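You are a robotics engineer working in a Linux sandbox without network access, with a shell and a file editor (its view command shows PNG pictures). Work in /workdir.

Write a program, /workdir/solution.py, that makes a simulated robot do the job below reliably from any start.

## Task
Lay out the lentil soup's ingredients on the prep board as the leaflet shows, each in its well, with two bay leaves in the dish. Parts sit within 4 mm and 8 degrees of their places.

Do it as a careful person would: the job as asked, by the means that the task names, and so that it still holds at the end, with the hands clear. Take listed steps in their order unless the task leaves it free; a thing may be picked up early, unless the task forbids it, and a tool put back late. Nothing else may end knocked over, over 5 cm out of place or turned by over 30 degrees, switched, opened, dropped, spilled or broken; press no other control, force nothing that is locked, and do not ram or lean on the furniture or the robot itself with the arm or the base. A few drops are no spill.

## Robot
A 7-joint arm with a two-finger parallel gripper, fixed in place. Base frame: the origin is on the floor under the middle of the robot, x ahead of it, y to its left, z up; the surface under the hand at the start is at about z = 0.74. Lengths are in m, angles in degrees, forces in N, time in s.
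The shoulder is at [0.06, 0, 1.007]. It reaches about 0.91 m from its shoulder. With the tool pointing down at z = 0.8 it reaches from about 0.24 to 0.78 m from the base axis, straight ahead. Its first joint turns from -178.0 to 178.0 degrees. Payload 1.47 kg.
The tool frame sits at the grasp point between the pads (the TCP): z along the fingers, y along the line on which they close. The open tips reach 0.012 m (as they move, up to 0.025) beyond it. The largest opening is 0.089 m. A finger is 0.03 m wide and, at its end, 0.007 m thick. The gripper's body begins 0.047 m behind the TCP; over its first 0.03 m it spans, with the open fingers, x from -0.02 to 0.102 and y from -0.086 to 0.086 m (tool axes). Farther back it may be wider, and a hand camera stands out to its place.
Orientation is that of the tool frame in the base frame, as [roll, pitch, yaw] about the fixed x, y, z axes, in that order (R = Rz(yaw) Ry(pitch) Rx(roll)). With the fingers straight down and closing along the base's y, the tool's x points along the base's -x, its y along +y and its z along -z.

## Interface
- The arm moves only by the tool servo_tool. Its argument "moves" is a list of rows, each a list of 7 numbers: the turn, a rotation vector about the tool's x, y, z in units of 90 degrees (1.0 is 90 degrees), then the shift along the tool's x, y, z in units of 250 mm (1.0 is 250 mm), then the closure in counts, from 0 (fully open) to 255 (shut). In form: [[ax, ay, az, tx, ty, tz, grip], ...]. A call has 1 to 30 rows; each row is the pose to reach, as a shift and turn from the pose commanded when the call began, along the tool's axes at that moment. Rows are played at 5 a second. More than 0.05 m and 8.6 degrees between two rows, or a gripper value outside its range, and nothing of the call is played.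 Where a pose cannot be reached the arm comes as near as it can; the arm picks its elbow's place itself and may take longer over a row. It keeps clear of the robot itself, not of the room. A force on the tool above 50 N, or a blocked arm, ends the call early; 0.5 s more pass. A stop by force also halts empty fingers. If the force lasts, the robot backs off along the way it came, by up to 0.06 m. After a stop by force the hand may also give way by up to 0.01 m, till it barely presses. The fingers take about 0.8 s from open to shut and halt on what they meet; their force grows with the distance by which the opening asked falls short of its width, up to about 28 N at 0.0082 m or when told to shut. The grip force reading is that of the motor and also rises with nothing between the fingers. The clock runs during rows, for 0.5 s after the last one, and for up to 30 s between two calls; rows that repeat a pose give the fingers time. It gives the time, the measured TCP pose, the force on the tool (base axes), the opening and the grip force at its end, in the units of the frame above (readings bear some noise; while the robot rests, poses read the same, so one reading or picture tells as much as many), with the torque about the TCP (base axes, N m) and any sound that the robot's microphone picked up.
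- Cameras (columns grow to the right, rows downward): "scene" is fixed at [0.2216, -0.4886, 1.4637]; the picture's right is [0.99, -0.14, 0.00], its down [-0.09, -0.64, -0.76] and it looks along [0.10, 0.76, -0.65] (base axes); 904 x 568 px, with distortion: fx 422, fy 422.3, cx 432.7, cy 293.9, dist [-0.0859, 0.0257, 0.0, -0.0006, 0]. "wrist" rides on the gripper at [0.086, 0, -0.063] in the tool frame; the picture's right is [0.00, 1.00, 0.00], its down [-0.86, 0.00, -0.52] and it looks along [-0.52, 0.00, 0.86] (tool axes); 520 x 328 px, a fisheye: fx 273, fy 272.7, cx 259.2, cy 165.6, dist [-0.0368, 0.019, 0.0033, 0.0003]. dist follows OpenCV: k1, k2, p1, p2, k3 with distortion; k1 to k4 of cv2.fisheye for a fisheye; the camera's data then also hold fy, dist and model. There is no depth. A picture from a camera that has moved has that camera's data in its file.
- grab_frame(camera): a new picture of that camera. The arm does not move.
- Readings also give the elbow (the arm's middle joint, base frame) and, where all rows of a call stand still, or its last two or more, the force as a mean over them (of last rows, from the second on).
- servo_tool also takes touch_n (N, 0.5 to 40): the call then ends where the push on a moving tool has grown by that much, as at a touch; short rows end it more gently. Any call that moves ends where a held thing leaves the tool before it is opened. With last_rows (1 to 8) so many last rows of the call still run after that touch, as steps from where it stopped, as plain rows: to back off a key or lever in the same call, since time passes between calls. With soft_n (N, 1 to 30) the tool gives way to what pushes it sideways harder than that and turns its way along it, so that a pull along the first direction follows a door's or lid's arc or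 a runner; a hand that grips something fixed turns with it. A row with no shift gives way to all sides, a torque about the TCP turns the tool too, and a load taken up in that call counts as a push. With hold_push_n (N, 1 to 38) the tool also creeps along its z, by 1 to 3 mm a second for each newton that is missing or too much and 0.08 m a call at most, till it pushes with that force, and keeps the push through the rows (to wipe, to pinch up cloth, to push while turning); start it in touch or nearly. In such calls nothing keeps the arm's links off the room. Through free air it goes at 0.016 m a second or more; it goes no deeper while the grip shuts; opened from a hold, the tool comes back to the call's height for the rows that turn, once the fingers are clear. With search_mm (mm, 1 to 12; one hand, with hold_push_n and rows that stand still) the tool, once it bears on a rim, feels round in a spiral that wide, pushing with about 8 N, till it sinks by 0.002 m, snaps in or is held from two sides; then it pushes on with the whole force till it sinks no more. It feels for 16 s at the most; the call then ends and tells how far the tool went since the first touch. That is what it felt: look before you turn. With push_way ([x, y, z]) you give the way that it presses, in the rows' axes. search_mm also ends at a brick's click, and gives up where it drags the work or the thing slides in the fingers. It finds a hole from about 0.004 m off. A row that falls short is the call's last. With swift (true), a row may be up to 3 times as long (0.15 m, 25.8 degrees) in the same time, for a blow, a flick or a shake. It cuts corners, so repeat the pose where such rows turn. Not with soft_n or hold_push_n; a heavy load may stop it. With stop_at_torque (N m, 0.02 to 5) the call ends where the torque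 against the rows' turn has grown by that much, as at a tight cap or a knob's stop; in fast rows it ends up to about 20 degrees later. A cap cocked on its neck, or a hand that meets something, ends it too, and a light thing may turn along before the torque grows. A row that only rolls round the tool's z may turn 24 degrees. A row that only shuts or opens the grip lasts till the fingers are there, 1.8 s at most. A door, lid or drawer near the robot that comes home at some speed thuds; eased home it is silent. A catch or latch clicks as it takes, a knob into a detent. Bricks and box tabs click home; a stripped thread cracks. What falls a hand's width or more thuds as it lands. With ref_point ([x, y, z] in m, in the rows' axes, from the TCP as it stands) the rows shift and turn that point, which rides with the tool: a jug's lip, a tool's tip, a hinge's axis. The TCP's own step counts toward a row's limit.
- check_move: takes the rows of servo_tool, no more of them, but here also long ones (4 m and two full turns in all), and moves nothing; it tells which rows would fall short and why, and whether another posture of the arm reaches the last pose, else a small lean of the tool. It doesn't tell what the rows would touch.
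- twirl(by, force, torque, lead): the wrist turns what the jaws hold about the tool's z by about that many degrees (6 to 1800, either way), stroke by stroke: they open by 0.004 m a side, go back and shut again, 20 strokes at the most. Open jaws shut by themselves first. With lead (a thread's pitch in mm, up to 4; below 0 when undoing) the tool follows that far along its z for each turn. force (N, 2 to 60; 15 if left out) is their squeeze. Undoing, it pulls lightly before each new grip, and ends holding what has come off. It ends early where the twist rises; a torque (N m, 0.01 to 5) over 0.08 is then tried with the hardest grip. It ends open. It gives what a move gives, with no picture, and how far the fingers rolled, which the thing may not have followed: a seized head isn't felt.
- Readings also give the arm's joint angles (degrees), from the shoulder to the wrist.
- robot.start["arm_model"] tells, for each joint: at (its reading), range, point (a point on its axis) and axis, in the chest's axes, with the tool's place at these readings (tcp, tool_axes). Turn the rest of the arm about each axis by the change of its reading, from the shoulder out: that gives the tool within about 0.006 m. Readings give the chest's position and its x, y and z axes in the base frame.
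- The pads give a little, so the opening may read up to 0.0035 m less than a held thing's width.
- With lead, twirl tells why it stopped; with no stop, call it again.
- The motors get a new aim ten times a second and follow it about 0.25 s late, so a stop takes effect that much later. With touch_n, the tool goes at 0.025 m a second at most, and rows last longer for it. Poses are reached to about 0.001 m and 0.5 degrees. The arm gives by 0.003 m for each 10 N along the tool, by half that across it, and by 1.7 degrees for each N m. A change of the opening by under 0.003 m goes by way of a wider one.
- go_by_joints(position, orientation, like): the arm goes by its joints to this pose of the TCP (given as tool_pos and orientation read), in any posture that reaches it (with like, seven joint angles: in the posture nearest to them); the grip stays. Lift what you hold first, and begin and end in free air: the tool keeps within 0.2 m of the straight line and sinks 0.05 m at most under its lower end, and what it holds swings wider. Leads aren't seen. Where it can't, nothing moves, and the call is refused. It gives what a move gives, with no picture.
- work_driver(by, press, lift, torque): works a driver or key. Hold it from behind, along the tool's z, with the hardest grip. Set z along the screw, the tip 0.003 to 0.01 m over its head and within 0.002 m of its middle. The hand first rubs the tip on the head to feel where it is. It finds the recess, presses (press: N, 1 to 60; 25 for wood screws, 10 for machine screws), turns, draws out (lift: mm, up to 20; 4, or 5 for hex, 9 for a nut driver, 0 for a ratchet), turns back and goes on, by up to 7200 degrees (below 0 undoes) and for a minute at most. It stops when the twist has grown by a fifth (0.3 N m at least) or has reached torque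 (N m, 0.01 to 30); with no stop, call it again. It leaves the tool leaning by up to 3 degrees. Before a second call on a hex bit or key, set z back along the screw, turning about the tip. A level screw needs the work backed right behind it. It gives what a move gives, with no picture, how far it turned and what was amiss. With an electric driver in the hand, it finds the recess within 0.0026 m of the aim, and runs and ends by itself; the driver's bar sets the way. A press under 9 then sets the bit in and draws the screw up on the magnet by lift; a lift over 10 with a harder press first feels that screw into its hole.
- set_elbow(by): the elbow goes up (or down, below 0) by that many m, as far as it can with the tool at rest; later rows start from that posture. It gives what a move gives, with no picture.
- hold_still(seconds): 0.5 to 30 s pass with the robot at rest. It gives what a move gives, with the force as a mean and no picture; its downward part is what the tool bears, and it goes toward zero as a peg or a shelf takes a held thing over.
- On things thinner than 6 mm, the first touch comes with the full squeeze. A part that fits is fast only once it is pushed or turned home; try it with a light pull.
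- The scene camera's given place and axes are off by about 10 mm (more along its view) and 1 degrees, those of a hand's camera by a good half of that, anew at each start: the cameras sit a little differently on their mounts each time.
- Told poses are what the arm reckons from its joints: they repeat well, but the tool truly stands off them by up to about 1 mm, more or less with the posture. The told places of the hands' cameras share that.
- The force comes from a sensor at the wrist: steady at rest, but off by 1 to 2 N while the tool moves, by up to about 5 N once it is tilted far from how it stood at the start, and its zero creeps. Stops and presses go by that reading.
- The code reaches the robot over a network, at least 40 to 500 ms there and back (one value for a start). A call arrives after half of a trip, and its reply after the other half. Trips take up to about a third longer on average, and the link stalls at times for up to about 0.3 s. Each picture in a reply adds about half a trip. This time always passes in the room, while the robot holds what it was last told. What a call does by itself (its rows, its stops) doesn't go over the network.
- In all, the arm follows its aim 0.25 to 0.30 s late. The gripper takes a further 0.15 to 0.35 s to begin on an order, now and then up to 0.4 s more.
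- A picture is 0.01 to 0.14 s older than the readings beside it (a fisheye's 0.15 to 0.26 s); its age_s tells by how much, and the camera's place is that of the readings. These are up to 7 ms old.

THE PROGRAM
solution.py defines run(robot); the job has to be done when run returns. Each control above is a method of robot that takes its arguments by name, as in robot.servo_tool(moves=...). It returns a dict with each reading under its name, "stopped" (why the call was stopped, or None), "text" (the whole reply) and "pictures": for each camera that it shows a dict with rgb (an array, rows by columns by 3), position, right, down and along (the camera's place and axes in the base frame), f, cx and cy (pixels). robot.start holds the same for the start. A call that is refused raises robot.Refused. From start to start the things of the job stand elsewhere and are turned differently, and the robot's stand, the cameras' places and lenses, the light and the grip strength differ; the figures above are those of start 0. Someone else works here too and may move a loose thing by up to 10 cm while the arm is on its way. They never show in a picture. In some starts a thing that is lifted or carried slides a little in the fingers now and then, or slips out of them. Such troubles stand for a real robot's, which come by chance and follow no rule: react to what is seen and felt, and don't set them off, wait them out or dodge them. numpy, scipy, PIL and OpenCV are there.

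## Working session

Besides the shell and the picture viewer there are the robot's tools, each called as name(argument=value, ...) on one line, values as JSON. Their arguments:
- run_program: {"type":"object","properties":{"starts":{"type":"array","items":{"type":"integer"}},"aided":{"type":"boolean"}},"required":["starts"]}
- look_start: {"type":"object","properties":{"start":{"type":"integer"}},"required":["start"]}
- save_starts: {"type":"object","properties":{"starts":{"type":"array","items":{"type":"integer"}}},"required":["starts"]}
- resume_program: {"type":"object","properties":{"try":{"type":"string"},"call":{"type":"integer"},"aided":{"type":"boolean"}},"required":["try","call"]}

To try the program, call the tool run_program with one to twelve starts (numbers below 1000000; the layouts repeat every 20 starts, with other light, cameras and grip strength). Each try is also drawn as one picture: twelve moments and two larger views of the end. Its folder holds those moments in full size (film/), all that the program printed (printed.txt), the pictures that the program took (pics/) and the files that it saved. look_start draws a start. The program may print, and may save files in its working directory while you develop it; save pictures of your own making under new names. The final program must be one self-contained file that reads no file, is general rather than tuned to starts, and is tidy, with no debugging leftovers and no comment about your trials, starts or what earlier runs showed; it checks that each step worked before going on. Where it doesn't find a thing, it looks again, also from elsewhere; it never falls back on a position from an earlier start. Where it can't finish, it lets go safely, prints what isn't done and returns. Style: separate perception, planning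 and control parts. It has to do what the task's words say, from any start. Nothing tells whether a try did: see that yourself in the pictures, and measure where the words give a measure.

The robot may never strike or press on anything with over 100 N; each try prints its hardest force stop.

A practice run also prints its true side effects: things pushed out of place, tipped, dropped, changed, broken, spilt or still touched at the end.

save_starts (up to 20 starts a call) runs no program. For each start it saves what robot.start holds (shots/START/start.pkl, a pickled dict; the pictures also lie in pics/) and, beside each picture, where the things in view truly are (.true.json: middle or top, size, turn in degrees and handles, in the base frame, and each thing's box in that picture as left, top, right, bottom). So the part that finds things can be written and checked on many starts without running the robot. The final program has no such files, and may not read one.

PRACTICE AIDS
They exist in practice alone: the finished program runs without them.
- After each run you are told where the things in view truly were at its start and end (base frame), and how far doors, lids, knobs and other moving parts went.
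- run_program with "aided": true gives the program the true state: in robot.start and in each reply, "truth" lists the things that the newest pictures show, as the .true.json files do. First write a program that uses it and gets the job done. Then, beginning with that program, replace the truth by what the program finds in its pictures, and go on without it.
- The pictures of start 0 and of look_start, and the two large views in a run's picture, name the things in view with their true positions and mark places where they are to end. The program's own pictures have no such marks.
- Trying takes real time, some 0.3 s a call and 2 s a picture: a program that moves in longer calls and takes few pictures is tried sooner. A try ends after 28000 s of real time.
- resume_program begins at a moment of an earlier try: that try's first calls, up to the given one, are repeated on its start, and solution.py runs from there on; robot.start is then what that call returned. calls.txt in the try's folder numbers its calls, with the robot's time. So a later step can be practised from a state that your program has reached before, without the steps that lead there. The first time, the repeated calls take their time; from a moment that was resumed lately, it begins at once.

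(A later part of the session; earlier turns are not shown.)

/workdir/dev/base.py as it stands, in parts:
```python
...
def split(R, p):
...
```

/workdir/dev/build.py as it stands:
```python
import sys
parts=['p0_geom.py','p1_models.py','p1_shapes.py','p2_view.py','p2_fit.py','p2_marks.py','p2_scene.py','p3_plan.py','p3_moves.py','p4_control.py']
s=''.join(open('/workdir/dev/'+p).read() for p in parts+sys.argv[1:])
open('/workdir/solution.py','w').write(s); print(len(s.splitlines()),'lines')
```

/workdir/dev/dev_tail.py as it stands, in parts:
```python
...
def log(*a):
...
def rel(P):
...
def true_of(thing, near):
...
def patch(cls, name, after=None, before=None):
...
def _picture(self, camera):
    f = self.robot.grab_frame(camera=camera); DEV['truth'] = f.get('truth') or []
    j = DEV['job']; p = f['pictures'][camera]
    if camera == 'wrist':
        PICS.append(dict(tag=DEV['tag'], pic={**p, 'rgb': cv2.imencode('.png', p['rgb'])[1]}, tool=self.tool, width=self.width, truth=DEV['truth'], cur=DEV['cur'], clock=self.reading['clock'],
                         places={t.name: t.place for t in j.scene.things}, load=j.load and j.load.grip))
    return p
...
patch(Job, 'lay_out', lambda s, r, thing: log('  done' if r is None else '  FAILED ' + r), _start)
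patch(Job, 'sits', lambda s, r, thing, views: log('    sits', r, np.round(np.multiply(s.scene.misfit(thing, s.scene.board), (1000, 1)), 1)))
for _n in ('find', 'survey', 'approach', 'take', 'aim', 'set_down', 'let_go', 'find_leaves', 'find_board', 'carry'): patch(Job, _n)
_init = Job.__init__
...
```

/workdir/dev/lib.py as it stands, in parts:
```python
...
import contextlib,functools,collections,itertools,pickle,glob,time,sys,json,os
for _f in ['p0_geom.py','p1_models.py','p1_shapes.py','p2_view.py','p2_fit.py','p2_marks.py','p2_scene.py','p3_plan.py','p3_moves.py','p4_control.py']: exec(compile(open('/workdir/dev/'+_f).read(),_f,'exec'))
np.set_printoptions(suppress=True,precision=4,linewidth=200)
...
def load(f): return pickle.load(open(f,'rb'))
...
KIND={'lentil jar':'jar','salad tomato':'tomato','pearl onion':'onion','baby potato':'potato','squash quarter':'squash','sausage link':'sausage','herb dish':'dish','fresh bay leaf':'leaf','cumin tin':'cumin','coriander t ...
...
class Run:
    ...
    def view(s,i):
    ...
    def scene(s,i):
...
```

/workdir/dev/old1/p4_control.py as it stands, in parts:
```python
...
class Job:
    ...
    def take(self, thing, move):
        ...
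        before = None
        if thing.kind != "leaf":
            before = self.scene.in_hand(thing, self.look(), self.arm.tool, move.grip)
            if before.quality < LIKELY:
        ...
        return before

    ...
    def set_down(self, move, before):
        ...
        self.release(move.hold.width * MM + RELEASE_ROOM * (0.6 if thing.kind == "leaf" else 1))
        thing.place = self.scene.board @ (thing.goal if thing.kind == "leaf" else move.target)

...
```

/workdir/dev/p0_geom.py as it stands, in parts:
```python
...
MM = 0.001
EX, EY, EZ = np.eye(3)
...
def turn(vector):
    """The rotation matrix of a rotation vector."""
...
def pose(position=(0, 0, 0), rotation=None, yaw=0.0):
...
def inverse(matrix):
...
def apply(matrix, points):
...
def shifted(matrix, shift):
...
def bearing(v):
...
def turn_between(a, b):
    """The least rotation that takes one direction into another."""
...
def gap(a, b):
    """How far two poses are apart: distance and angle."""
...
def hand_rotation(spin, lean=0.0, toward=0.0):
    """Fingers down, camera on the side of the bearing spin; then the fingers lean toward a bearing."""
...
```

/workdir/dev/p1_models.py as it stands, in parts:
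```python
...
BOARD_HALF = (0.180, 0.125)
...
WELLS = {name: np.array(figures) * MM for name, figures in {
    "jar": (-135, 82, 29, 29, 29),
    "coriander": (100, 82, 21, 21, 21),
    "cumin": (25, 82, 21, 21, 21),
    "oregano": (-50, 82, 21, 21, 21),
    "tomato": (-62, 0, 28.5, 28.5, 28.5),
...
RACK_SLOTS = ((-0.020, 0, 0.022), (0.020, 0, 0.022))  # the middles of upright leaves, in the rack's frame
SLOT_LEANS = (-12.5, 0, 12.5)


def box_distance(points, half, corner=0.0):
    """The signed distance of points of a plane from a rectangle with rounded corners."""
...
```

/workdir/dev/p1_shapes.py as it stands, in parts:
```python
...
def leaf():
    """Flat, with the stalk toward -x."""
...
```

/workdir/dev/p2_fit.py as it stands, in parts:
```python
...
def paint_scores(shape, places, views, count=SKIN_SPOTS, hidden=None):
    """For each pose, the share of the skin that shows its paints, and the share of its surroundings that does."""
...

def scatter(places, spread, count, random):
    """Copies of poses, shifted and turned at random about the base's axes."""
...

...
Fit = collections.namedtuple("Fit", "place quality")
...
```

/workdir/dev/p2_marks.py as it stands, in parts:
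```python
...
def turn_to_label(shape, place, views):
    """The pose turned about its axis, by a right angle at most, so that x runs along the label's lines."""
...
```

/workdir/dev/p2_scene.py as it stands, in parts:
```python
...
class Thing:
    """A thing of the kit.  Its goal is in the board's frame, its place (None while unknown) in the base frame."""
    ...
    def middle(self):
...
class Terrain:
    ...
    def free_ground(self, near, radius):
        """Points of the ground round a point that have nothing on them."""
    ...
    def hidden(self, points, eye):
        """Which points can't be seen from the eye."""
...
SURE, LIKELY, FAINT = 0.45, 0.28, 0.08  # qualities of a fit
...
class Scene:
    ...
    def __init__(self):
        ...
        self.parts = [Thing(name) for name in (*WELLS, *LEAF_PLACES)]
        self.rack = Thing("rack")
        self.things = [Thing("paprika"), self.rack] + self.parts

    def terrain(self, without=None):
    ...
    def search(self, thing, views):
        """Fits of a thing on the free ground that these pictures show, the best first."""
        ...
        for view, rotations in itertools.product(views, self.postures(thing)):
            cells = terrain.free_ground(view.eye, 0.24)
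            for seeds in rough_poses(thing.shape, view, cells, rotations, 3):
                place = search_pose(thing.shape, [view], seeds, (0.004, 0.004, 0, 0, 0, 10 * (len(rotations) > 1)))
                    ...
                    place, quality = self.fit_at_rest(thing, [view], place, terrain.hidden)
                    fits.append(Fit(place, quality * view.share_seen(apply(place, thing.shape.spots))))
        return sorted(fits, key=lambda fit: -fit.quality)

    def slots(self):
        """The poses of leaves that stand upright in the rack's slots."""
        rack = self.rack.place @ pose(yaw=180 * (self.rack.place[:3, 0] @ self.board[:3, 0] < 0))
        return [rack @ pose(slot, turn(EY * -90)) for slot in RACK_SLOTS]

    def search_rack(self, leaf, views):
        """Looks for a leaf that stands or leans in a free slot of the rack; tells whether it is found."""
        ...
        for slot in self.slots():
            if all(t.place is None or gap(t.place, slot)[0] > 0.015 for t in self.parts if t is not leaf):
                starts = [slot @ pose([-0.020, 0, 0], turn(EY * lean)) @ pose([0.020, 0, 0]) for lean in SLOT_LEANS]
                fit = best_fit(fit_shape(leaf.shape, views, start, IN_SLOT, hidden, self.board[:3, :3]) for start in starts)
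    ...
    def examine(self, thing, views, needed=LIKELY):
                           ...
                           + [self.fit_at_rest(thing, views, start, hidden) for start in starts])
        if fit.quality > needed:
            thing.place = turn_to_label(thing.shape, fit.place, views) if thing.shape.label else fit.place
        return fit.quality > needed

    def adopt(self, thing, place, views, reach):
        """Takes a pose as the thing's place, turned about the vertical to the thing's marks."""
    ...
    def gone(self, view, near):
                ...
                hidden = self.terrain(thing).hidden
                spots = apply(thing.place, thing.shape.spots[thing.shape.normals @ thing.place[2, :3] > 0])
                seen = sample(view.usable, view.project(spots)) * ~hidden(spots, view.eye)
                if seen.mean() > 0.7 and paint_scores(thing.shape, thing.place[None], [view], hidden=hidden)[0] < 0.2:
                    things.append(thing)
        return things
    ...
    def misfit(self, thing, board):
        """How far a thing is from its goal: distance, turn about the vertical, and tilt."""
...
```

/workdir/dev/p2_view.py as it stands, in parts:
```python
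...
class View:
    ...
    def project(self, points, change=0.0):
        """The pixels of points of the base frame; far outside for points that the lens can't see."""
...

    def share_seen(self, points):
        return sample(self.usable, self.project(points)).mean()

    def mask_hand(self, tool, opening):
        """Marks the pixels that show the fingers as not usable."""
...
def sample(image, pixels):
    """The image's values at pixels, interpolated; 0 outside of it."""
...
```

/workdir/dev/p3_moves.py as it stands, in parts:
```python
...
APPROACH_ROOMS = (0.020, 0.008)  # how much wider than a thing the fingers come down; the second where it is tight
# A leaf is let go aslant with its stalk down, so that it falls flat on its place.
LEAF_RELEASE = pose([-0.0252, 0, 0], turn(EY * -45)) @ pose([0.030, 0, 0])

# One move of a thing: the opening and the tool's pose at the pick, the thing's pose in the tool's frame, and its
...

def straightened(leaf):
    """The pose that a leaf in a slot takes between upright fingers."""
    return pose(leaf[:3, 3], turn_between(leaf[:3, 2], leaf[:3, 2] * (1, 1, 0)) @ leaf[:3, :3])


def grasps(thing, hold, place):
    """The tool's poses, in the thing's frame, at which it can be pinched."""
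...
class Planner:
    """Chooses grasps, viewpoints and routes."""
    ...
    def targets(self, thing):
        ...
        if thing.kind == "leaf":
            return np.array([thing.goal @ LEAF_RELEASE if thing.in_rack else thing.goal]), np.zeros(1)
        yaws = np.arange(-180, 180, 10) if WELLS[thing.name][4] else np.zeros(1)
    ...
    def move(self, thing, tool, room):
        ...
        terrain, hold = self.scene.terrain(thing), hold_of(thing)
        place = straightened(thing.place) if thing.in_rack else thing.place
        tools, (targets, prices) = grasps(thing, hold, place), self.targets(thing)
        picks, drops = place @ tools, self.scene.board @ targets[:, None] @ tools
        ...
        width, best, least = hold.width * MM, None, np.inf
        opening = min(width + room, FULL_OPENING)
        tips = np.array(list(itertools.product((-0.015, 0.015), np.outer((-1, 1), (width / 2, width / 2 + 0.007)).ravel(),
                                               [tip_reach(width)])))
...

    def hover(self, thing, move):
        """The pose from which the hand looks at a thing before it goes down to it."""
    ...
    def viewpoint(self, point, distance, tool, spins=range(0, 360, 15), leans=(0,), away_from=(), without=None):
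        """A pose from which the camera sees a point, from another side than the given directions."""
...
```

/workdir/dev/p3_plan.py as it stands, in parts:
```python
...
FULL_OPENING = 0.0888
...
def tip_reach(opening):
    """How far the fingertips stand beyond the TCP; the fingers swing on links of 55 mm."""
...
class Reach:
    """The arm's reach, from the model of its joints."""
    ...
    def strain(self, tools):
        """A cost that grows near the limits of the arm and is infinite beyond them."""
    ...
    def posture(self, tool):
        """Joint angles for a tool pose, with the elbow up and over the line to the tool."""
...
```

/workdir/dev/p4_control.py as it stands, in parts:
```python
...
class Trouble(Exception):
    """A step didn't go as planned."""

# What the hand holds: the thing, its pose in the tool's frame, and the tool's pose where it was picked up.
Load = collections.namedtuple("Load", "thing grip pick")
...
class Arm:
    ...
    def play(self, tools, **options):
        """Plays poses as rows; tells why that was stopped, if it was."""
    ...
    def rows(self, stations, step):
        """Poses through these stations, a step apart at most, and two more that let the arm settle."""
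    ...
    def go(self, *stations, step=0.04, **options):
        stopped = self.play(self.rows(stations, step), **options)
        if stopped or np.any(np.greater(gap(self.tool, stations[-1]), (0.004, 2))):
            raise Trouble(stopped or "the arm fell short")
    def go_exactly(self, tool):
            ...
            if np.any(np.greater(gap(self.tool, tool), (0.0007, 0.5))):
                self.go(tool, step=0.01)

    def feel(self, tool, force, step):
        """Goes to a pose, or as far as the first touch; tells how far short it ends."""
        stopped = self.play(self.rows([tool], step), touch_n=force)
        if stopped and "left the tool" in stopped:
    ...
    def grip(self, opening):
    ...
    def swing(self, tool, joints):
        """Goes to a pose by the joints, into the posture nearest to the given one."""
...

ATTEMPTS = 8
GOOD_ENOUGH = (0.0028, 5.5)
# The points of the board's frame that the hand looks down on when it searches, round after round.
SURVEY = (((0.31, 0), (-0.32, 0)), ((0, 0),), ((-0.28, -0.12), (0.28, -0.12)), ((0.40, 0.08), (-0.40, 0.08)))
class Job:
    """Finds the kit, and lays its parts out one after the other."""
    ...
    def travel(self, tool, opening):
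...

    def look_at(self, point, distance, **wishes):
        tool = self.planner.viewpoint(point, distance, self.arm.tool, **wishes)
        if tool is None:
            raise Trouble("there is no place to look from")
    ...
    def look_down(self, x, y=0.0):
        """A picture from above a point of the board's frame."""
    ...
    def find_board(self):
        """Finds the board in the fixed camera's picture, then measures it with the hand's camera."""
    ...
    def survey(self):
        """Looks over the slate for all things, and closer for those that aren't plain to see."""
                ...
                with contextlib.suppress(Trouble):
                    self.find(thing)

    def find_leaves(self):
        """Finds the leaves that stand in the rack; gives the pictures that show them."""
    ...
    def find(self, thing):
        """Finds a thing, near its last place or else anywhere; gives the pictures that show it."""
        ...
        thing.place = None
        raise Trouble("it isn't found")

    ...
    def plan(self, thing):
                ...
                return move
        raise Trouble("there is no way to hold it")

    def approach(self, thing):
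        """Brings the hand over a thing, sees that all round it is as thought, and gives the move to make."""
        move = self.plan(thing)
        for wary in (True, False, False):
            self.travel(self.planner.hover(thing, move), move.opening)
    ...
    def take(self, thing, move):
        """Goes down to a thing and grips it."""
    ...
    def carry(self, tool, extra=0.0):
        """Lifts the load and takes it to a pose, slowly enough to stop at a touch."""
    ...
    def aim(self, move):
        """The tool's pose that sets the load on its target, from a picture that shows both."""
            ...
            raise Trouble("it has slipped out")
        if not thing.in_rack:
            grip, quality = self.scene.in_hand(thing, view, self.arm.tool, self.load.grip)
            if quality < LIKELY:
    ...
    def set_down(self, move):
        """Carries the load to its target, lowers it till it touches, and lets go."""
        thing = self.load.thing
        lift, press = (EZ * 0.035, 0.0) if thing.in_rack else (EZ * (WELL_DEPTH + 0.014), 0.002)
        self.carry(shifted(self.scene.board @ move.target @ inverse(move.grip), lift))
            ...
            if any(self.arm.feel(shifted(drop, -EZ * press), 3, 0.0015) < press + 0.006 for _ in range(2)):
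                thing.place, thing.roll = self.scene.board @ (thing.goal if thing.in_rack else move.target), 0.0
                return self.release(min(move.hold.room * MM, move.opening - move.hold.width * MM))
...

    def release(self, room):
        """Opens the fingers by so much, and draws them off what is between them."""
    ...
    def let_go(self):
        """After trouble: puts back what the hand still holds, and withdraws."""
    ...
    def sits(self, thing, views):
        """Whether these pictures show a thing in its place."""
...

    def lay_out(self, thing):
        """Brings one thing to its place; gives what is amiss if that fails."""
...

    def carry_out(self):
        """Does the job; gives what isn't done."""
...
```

```bash
cd /workdir/dev && python3 - <<'E'
def sub(f,a,b,n=1):
    s=open(f).read(); assert s.count(a)>=1,(f,a); open(f,'w').write(s.replace(a,b) if n==0 else s.replace(a,b,n))
sub('p2_view.py','''    def share_seen(self, points):
        return sample(self.usable, self.project(points)).mean()

''','')
sub('p2_fit.py','''def scatter(''','''def share_seen(shape, place, view, hidden):
    """The share of a shape's upper side that a picture shows."""
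    spots = apply(place, shape.spots[shape.normals @ place[2, :3] > 0])
    return np.mean(sample(view.usable, view.project(spots)) * ~hidden(spots, view.eye))


def scatter(''')
f='p2_scene.py'
sub(f,'view.share_seen(apply(place, thing.shape.spots))','share_seen(thing.shape, place, view, terrain.hidden)')
sub(f,'''                spots = apply(thing.place, thing.shape.spots[thing.shape.normals @ thing.place[2, :3] > 0])
                seen = sample(view.usable, view.project(spots)) * ~hidden(spots, view.eye)
                if seen.mean() > 0.7 and paint_scores(thing.shape, thing.place[None], [view], hidden=hidden)[0] < 0.2:
''','''                if (share_seen(thing.shape, thing.place, view, hidden) > 0.7
                        and paint_scores(thing.shape, thing.place[None], [view], hidden=hidden)[0] < 0.2):
''')
sub(f,'''            if all(t.place is None or gap(t.place, slot)[0] > 0.015 for t in self.parts if t is not leaf):
''','''            if not self.is_taken(leaf, slot):
''')
sub(f,'''    def slots(self):''','''    def is_taken(self, thing, place):
        """Whether a thing's twin is known to be at this pose."""
        return any(other.place is not None and gap(other.place, place)[0] < 0.008
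                   for other in self.parts if other.kind == thing.kind and other is not thing)

    def slots(self):''')
sub(f,'''        if fit.quality > needed:
            thing.place = turn_to_label(thing.shape, fit.place, views) if thing.shape.label else fit.place
        return fit.quality > needed
''','''        if fit.quality <= needed or self.is_taken(thing, fit.place):
            return False
        thing.place = turn_to_label(thing.shape, fit.place, views) if thing.shape.label else fit.place
        return True
''')
sub(f,'pose(slot, turn(EY * -90)) for slot','pose(slot, turn(EY * -90) @ turn(EZ * SLOT_TWIST)) for slot')
sub('p1_models.py','SLOT_LEANS = (-12.5, 0, 12.5)\n','SLOT_LEANS, SLOT_TWIST = (-12.5, 0, 12.5), -2.0\n')

f='p3_moves.py'
sub(f,'''def straightened(leaf):
    """The pose that a leaf in a slot takes between upright fingers."""
    return pose(leaf[:3, 3], turn_between(leaf[:3, 2], leaf[:3, 2] * (1, 1, 0)) @ leaf[:3, :3])


''','')
sub(f,'''        place = straightened(thing.place) if thing.in_rack else thing.place
''','''        place = min(self.scene.slots(), key=lambda slot: gap(slot, thing.place)[0]) if thing.in_rack else thing.place
''')
sub(f,'''        opening = min(width + room, FULL_OPENING)
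''','''        opening = min(width + room + LEANING_ROOM * thing.in_rack, FULL_OPENING)
''')
sub(f,'''# A leaf is let go aslant with its stalk down, so that it falls flat on its place.
LEAF_RELEASE = pose([-0.0252, 0, 0], turn(EY * -45)) @ pose([0.030, 0, 0])
''','''LEANING_ROOM = 0.010  # and how much wider still round a leaf that leans in its slot
# A leaf from the rack is let go aslant with its stalk down, so that it falls flat on its place; one that was
# picked up flat is let go where the fingers are just clear of the dish.
LEAF_RELEASE = pose([-0.0244, 0, 0], turn(EY * -45)) @ pose([0.030, 0, 0])
FLAT_LEAF_RELEASE = pose(EZ * 0.016)
''')
sub(f,'np.array([thing.goal @ LEAF_RELEASE if thing.in_rack else thing.goal])','np.array([thing.goal @ (LEAF_RELEASE if thing.in_rack else FLAT_LEAF_RELEASE)])')
sub(f,'''    def hover(self''','''    def stroke(self, leaf):
        """The tool's poses at the start and the end of a stroke that slides a leaf to its goal under the shut fingertips."""
        strokes = []
        for spin in (0, 180):
            strokes.append(np.array([pose([*place[:2, 3], leaf.middle[2] + tip_reach(0)], hand_rotation(bearing(place[:3, 0]) + spin))
                                     for place in (leaf.place, self.scene.board @ leaf.goal)]))
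        return min(strokes, key=lambda ends: self.reach.strain(ends).sum())

    def hover(self''')

f='p4_control.py'
sub(f,'(0.004, 2))):','(0.008, 3))):')
sub(f,'''                self.go(tool, step=0.01)

''','''                self.go(tool, step=0.01)
        if np.any(np.greater(gap(self.tool, tool), (0.003, 2))):
            raise Trouble("the arm doesn't get to its pose")

''')
sub(f,'GOOD_ENOUGH = (0.0028, 5.5)','GOOD_ENOUGH = (0.0028, 5.5, 4.0)  # distance, turn and tilt')
sub(f,'''    def look_at(self''','''    def untangle(self):
        """Where the shoulder has wound itself up, takes the arm back to its plain posture, high over the board."""
        if abs(self.arm.reading["joint angles"][2]) > 70:
            point = apply(self.scene.board, (0, -0.08, 0.25))
            tool = pose(point, hand_rotation(bearing(point)))
            with contextlib.suppress(Trouble):
                self.travel(tool, FULL_OPENING)
            if self.arm.tool[2, 3] > point[2] - 0.04:
                self.arm.swing(tool, self.reach.posture(tool))

    def look_at(self''')
sub(f,'''        tool = self.planner.viewpoint(point, distance, self.arm.tool, **wishes)
''','''        self.untangle()
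        tool = self.planner.viewpoint(point, distance, self.arm.tool, **wishes)
''')
sub(f,'''        move = self.plan(thing)
        for wary''','''        self.untangle()
        move = self.plan(thing)
        for wary''')
sub(f,'''                    self.find(thing)

    def find_leaves''','''                    self.find_leaves() if thing.in_rack else self.find(thing)

    def find_leaves''')
sub(f,'''        if not thing.in_rack:
            grip, quality''','''        if thing.kind != "leaf":
            grip, quality''')
sub(f,'''        lift, press = (EZ * 0.035, 0.0) if thing.in_rack else''','''        lift, press = (EZ * 0.035, 0.0) if thing.kind == "leaf" else''')
sub(f,'''(thing.goal if thing.in_rack else move.target)''','''(thing.goal if thing.kind == "leaf" else move.target)''')
sub(f,'''    def release(self''','''    def slide(self, leaf):
        """Draws a leaf over the floor of the dish to its place, under the shut fingertips."""
        start, end = self.planner.stroke(leaf)
        self.travel(shifted(start, EZ * 0.04), 0.002)
        self.arm.go(shifted(start, EZ * 0.005), step=0.008, touch_n=4)
        self.arm.go_exactly(shifted(start, EZ * 0.005))
        self.arm.feel(shifted(start, -EZ * 0.003), SLIDE[0], 0.0007)
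        self.arm.play([end @ inverse(start) @ self.arm.tool] * 0 + self.arm.rows([end @ inverse(start) @ self.arm.tool], 0.001), **SLIDE[1])
        leaf.place = self.scene.board @ leaf.goal
        self.arm.go(shifted(self.arm.tool, EZ * 0.008), step=0.002)
        self.arm.go(shifted(self.arm.tool, EZ * 0.05))

    def release(self''')
sub(f,'''ATTEMPTS = 8
''','''ATTEMPTS = 8
SLIDE = [1.5, {}]
''')
s=open(f).read()
a=s.index('    def lay_out(');b=s.index('    def carry_out(')
s=s[:a]+'''    def bring(self, thing):
        """Moves a thing toward its place."""
        in_dish = thing.kind == "leaf" and np.linalg.norm(thing.middle - self.scene.dish.middle) < 0.03
        if in_dish:
            return self.slide(thing)
        move = self.approach(thing)
        self.take(thing, move)
        self.set_down(move)

    def lay_out(self, thing):
        """Brings one thing to its place; gives what is amiss if that fails."""
        amiss, dead_ends = None, 0
        doubt = thing.place is None or thing.in_rack or self.scene.misfit(thing, self.scene.board)[0] < 0.02
        for attempt in range(ATTEMPTS + 1):
            try:
                if doubt and self.sits(thing, self.find(thing)):
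                    return None
                amiss, doubt = "it doesn't sit right", True
                if attempt < ATTEMPTS:
                    self.bring(thing)
            except DeadEnd as trouble:
                amiss, doubt, dead_ends = str(trouble), True, dead_ends + 1
                if dead_ends > 1:
                    break
            except Trouble as trouble:
                amiss, doubt = str(trouble), True
                self.let_go()
        return amiss

'''+s[b:]
s=s.replace('''raise Trouble("it isn't found")''','''raise DeadEnd("it isn't found")''').replace('raise Trouble("there is no way to hold it")','raise DeadEnd("there is no way to hold it")')
s=s.replace('''# What the hand holds''','''class DeadEnd(Trouble):
    """A trouble that is unlikely to go away with another attempt."""


# What the hand holds''')
s=s.replace('''self.scene.dish.middle) < 0.03''','''(self.scene.board @ self.scene.dish.goal)[:3, 3]) < 0.03''')
open(f,'w').write(s)
sub('p2_scene.py','''        self.rack = Thing("rack")
''','''        self.rack, self.dish = Thing("rack"), self.parts[len(WELLS) - 1]
''')
f='dev_tail.py'
sub(f,"(1000, 1)), 1)))","(1000, 1, 1)), 1)))")
sub(f,"load=j.load and j.load.grip))","load=j.load and j.load.grip, joints=self.reading['joint angles']))\n        if self.reading['clock'] > DEV.get('cap', 1700): raise RuntimeError('practice time cap')")
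sub(f,"'find_board', 'carry'):","'find_board', 'carry', 'slide'):")
open(f,'a').write('''patch(Arm, 'swing', lambda s, r, *a: log('    swung', s.reading['joint angles']), lambda s, *a: log('    SWING from', s.reading['joint angles']))
''')
E
cat > x3.py <<'E'

import os
START = int(os.getcwd().split('start')[-1]) if 'start' in os.getcwd() else -1
def leaves_true():
    S = DEV['job'].scene
    return [true_of(t, t.middle) for t in S.parts[-2:] if t.place is not None]
def experiment(robot):
    j = Job(robot); a = j.arm; S = j.scene; log('start', START); DEV['cap'] = 1000
    j.find_board(); j.survey(); th = {t.name: t for t in S.things}
    j.lay_out(th['dish'])
    if START % 3 == 0:   # flipped shoulder
        T = pose(apply(S.board, (0.1, -0.08, 0.25)), hand_rotation(0)); j.travel(T, FULL_OPENING)
        a.swing(T, np.array([-154., -40, 120, 90, 60, 60, 0]))
    for k, name in enumerate(('first leaf', 'second leaf')):
        t = th[name]; DEV['cur'] = name
        if START % 4 == k:   # drop it on the way
            try:
                j.find(t); move = j.approach(t); j.take(t, move)
                spot = [(0.27, -0.10), (0.24, -0.06), (0.02, 0.045)][START % 3]
                j.carry(shifted(S.board @ pose([*spot, 0.01]) @ LEAF_RELEASE @ inverse(move.grip), EZ * 0.02)); log('DROP'); a.grip(0.01); a.grip(0.0)
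                j.aim(move)
            except Trouble as e: j.let_go()
            log('after drop', j.lay_out(t) if 0 else '')
            with contextlib.suppress(Trouble): j.find(t)
        j.lay_out(t)
    rng = np.random.default_rng(START)
    for trial in range(8):
        t = S.parts[-1 - trial // 2 % 2]; DEV['cur'] = t.name
        if t.place is None or S.misfit(t, S.board)[0] > .02: continue
        SLIDE[:] = [(1.5, {}), (3, {}), (1.5, dict(hold_push_n=3))][START % 3]
        goal = t.goal.copy()
        if trial % 2 == 0: t.goal = goal @ pose([rng.uniform(-3, 3) * MM, np.sign(goal[1, 3] + .07) * rng.uniform(2, 4) * MM, 0], yaw=rng.uniform(-9, 9))
        before = leaves_true()
        try:
            want = rel(S.board @ t.goal); frm = rel(t.place); j.slide(t); t.goal = goal; j.find(t)
            log('SLIDE', SLIDE, t.name, 'from', frm, 'want', want, 'got', rel(t.place), 'true', before, leaves_true())
        except Trouble as e: t.goal = goal; j.let_go()
    j.look_down(0.1)
E
python3 build.py dev_tail.py x3.py && cd /workdir && python3 -c "import solution" && rm -f log.txt; cd dev && python3 - <<'E'
from lib import *
r=Run('016_start34');S=r.scene(3);print(S.search(S.rack,[r.view(3),r.view(4)])[:3] and [(round(float(f.quality),2),np.round(apply(inverse(S.board),f.place[:3,3])*1000)) for f in S.search(S.rack,[r.view(3),r.view(4)])[:3]])
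r=Run('016_start22');S=r.scene(70);P=Planner(S,Reach(load('/workdir/shots/2/start.pkl')));t=S.parts[-1]
S.search_rack(t,[r.view(70),r.view(71)]);m=P.move(t,r.pics[71]['tool'],.02);print(m and (m.opening,inverse(S.board)@m.pick))
t.place=S.board@pose([.27,-.1,-.019],yaw=30);m=P.move(t,r.pics[71]['tool'],.02);print(m and (m.opening,inverse(S.board)@m.pick))
t.place=S.board@pose([.127,-.083,-.006],yaw=10);print(inverse(S.board)@P.stroke(t))
E
```

```text
1874 lines
[(0.47, array([-145.,   99.,    1.])), (0.44, array([-169.,   74.,   13.])), (0.44, array([ 388., -115.,   -7.]))]
(np.float64(0.032), array([[ 0.0032,  1.    , -0.0036,  0.405 ],
       [ 0.9902, -0.0027,  0.1394, -0.1196],
       [ 0.1394, -0.004 , -0.9902,  0.0505],
       [ 0.    ,  0.    ,  0.    ,  1.    ]]))
(np.float64(0.0405), array([[ 0.866 ,  0.5   ,  0.0002,  0.27  ],
       [ 0.5   , -0.866 ,  0.0001, -0.1   ],
       [ 0.0002, -0.    , -1.    ,  0.004 ],
       [ 0.    ,  0.    ,  0.    ,  1.    ]]))
[[[ 0.9848  0.1736  0.0002  0.127 ]
  [ 0.1736 -0.9848  0.0002 -0.083 ]
  [ 0.0002 -0.0002 -1.      0.0183]
  [ 0.      0.      0.      1.    ]]

 [[ 1.     -0.      0.0002  0.127 ]
  [-0.     -1.      0.0002 -0.081 ]
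  [ 0.0002 -0.0002 -1.      0.0183]
  [ 0.      0.      0.      1.    ]]]
```

```bash
cd /workdir/dev && python3 - <<'E'
s=open('p2_scene.py').read()
a='''                    fits.append(Fit(place, quality * share_seen(thing.shape, place, view, terrain.hidden)))
'''
b='''                    alone = 1 - paint_scores(thing.shape, place[None], [view])[1][0] ** 2
                    fits.append(Fit(place, quality * alone * min(1.25 * share_seen(thing.shape, place, view, terrain.hidden), 1)))
'''
assert a in s; open('p2_scene.py','w').write(s.replace(a,b))
E
cat > t23.py <<'E'
from lib import *
for d in sorted(glob.glob('/workdir/runs/'+sys.argv[1])):
    r=Run(os.path.basename(d));i=[k for k,p in enumerate(r.pics) if p['tag']=='survey'][:2];S=r.scene(i[0]);views=[r.view(k) for k in i];out=[]
    for t in S.things:
        if t.in_rack: continue
        F=S.search(t,views);p=apply(inverse(S.board),F[0].place[:3,3])*1000
        T=[x for k in i for x in r.pics[k]['truth'] if KIND.get(x['name'])==t.kind]
        e=min([np.linalg.norm((x['centre']-F[0].place[:3,3])[:2])*1000 for x in T] or [np.hypot(p[0]-385,p[1]+116) if t.kind=='rack' else np.hypot(p[0]-320,p[1]-25)])
        other=[f.quality for f in F if gap(f.place,F[0].place)[0]>.02]+[0]
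        out.append('%s %.2f/%.2f%s'%(t.kind[:3],F[0].quality,other[0],' ERR%.0f'%e if e>6 else ''))
        if F[0].quality>SURE: S.adopt(t,F[0].place,views,180)
    print(d[-7:],' '.join(out),flush=True)
E
timeout 550 python3 t23.py '016_start2*' > /tmp/o1 2>&1 & timeout 550 python3 t23.py '016_start3[2-6]'; wait; cat /tmp/o1
```

```text
start32 pap 0.64/0.09 rac 0.53/0.48 jar 0.62/0.21 cor 0.67/0.05 cum 0.66/0.07 ore 0.53/0.05 tom 0.77/0.14 oni 0.85/0.23 pot 0.83/0.68 pot 0.68/0.07 squ 0.75/0.11 sau 0.56/0.04 dis 0.88/0.09
start33 pap 0.62/0.10 rac 0.55/0.45 jar 0.63/0.14 cor 0.68/0.04 cum 0.67/0.06 ore 0.43/0.04 tom 0.77/0.08 oni 0.88/0.20 pot 0.84/0.75 pot 0.75/0.11 squ 0.66/0.09 sau 0.66/0.04 dis 0.80/0.10
start34 pap 0.62/0.10 rac 0.55/0.42 jar 0.62/0.26 cor 0.70/0.05 cum 0.69/0.09 ore 0.54/0.06 tom 0.76/0.10 oni 0.88/0.25 pot 0.78/0.72 pot 0.72/0.13 squ 0.70/0.16 sau 0.72/0.01 dis 0.82/0.29
start35 pap 0.63/0.09 rac 0.65/0.44 jar 0.68/0.18 cor 0.68/0.03 cum 0.68/0.06 ore 0.49/0.05 tom 0.77/0.04 oni 0.87/0.21 pot 0.85/0.66 pot 0.66/0.08 squ 0.69/0.06 sau 0.52/0.01 dis 0.89/0.12
start36 pap 0.61/0.08 rac 0.58/0.51 jar 0.67/0.18 cor 0.68/0.05 cum 0.66/0.07 ore 0.58/0.04 tom 0.77/0.12 oni 0.87/0.24 pot 0.83/0.65 pot 0.65/0.07 squ 0.75/0.08 sau 0.56/0.01 dis 0.88/0.12
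start22 pap 0.64/0.10 rac 0.58/0.45 jar 0.71/0.25 cor 0.68/0.06 cum 0.69/0.04 ore 0.51/0.05 tom 0.77/0.15 oni 0.87/0.23 pot 0.82/0.68 pot 0.68/0.06 squ 0.74/0.08 sau 0.58/0.00 dis 0.87/0.08
start27 pap 0.62/0.11 rac 0.53/0.43 jar 0.62/0.29 cor 0.70/0.05 cum 0.66/0.05 ore 0.51/0.06 tom 0.77/0.12 oni 0.89/0.24 pot 0.85/0.63 pot 0.63/0.09 squ 0.70/0.17 sau 0.61/0.01 dis 0.87/0.10
start28 pap 0.61/0.12 rac 0.72/0.44 jar 0.63/0.33 cor 0.69/0.12 cum 0.68/0.06 ore 0.51/0.06 tom 0.77/0.10 oni 0.88/0.25 pot 0.78/0.68 pot 0.68/0.11 squ 0.74/0.09 sau 0.70/0.05 dis 0.86/0.15
start29 pap 0.64/0.09 rac 0.55/0.46 jar 0.68/0.25 cor 0.67/0.04 cum 0.66/0.07 ore 0.61/0.05 tom 0.77/0.06 oni 0.87/0.29 pot 0.77/0.72 pot 0.72/0.08 squ 0.74/0.08 sau 0.65/0.01 dis 0.79/0.16
```

```bash
cd /workdir/dev && python3 - <<'E'
s=open('p2_scene.py').read()
a='''            cells = terrain.free_ground(view.eye, 0.24)
'''
b=a+'''            if thing is self.rack:  # it has the board's colour
                cells = cells[box_distance(apply(terrain.into, cells), BOARD_HALF) > 0.02]
'''
assert a in s; open('p2_scene.py','w').write(s.replace(a,b))
E
python3 t23.py '016_start3[26]'; python3 build.py dev_tail.py x3.py
```

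```text
start32 pap 0.64/0.09 rac 0.53/0.36 jar 0.62/0.21 cor 0.67/0.05 cum 0.66/0.07 ore 0.53/0.05 tom 0.77/0.14 oni 0.85/0.23 pot 0.83/0.68 pot 0.68/0.07 squ 0.75/0.11 sau 0.56/0.04 dis 0.88/0.09
start36 pap 0.61/0.08 rac 0.58/0.34 jar 0.67/0.18 cor 0.68/0.05 cum 0.66/0.07 ore 0.58/0.04 tom 0.77/0.12 oni 0.87/0.24 pot 0.83/0.65 pot 0.65/0.07 squ 0.75/0.08 sau 0.56/0.01 dis 0.88/0.12
1877 lines
```

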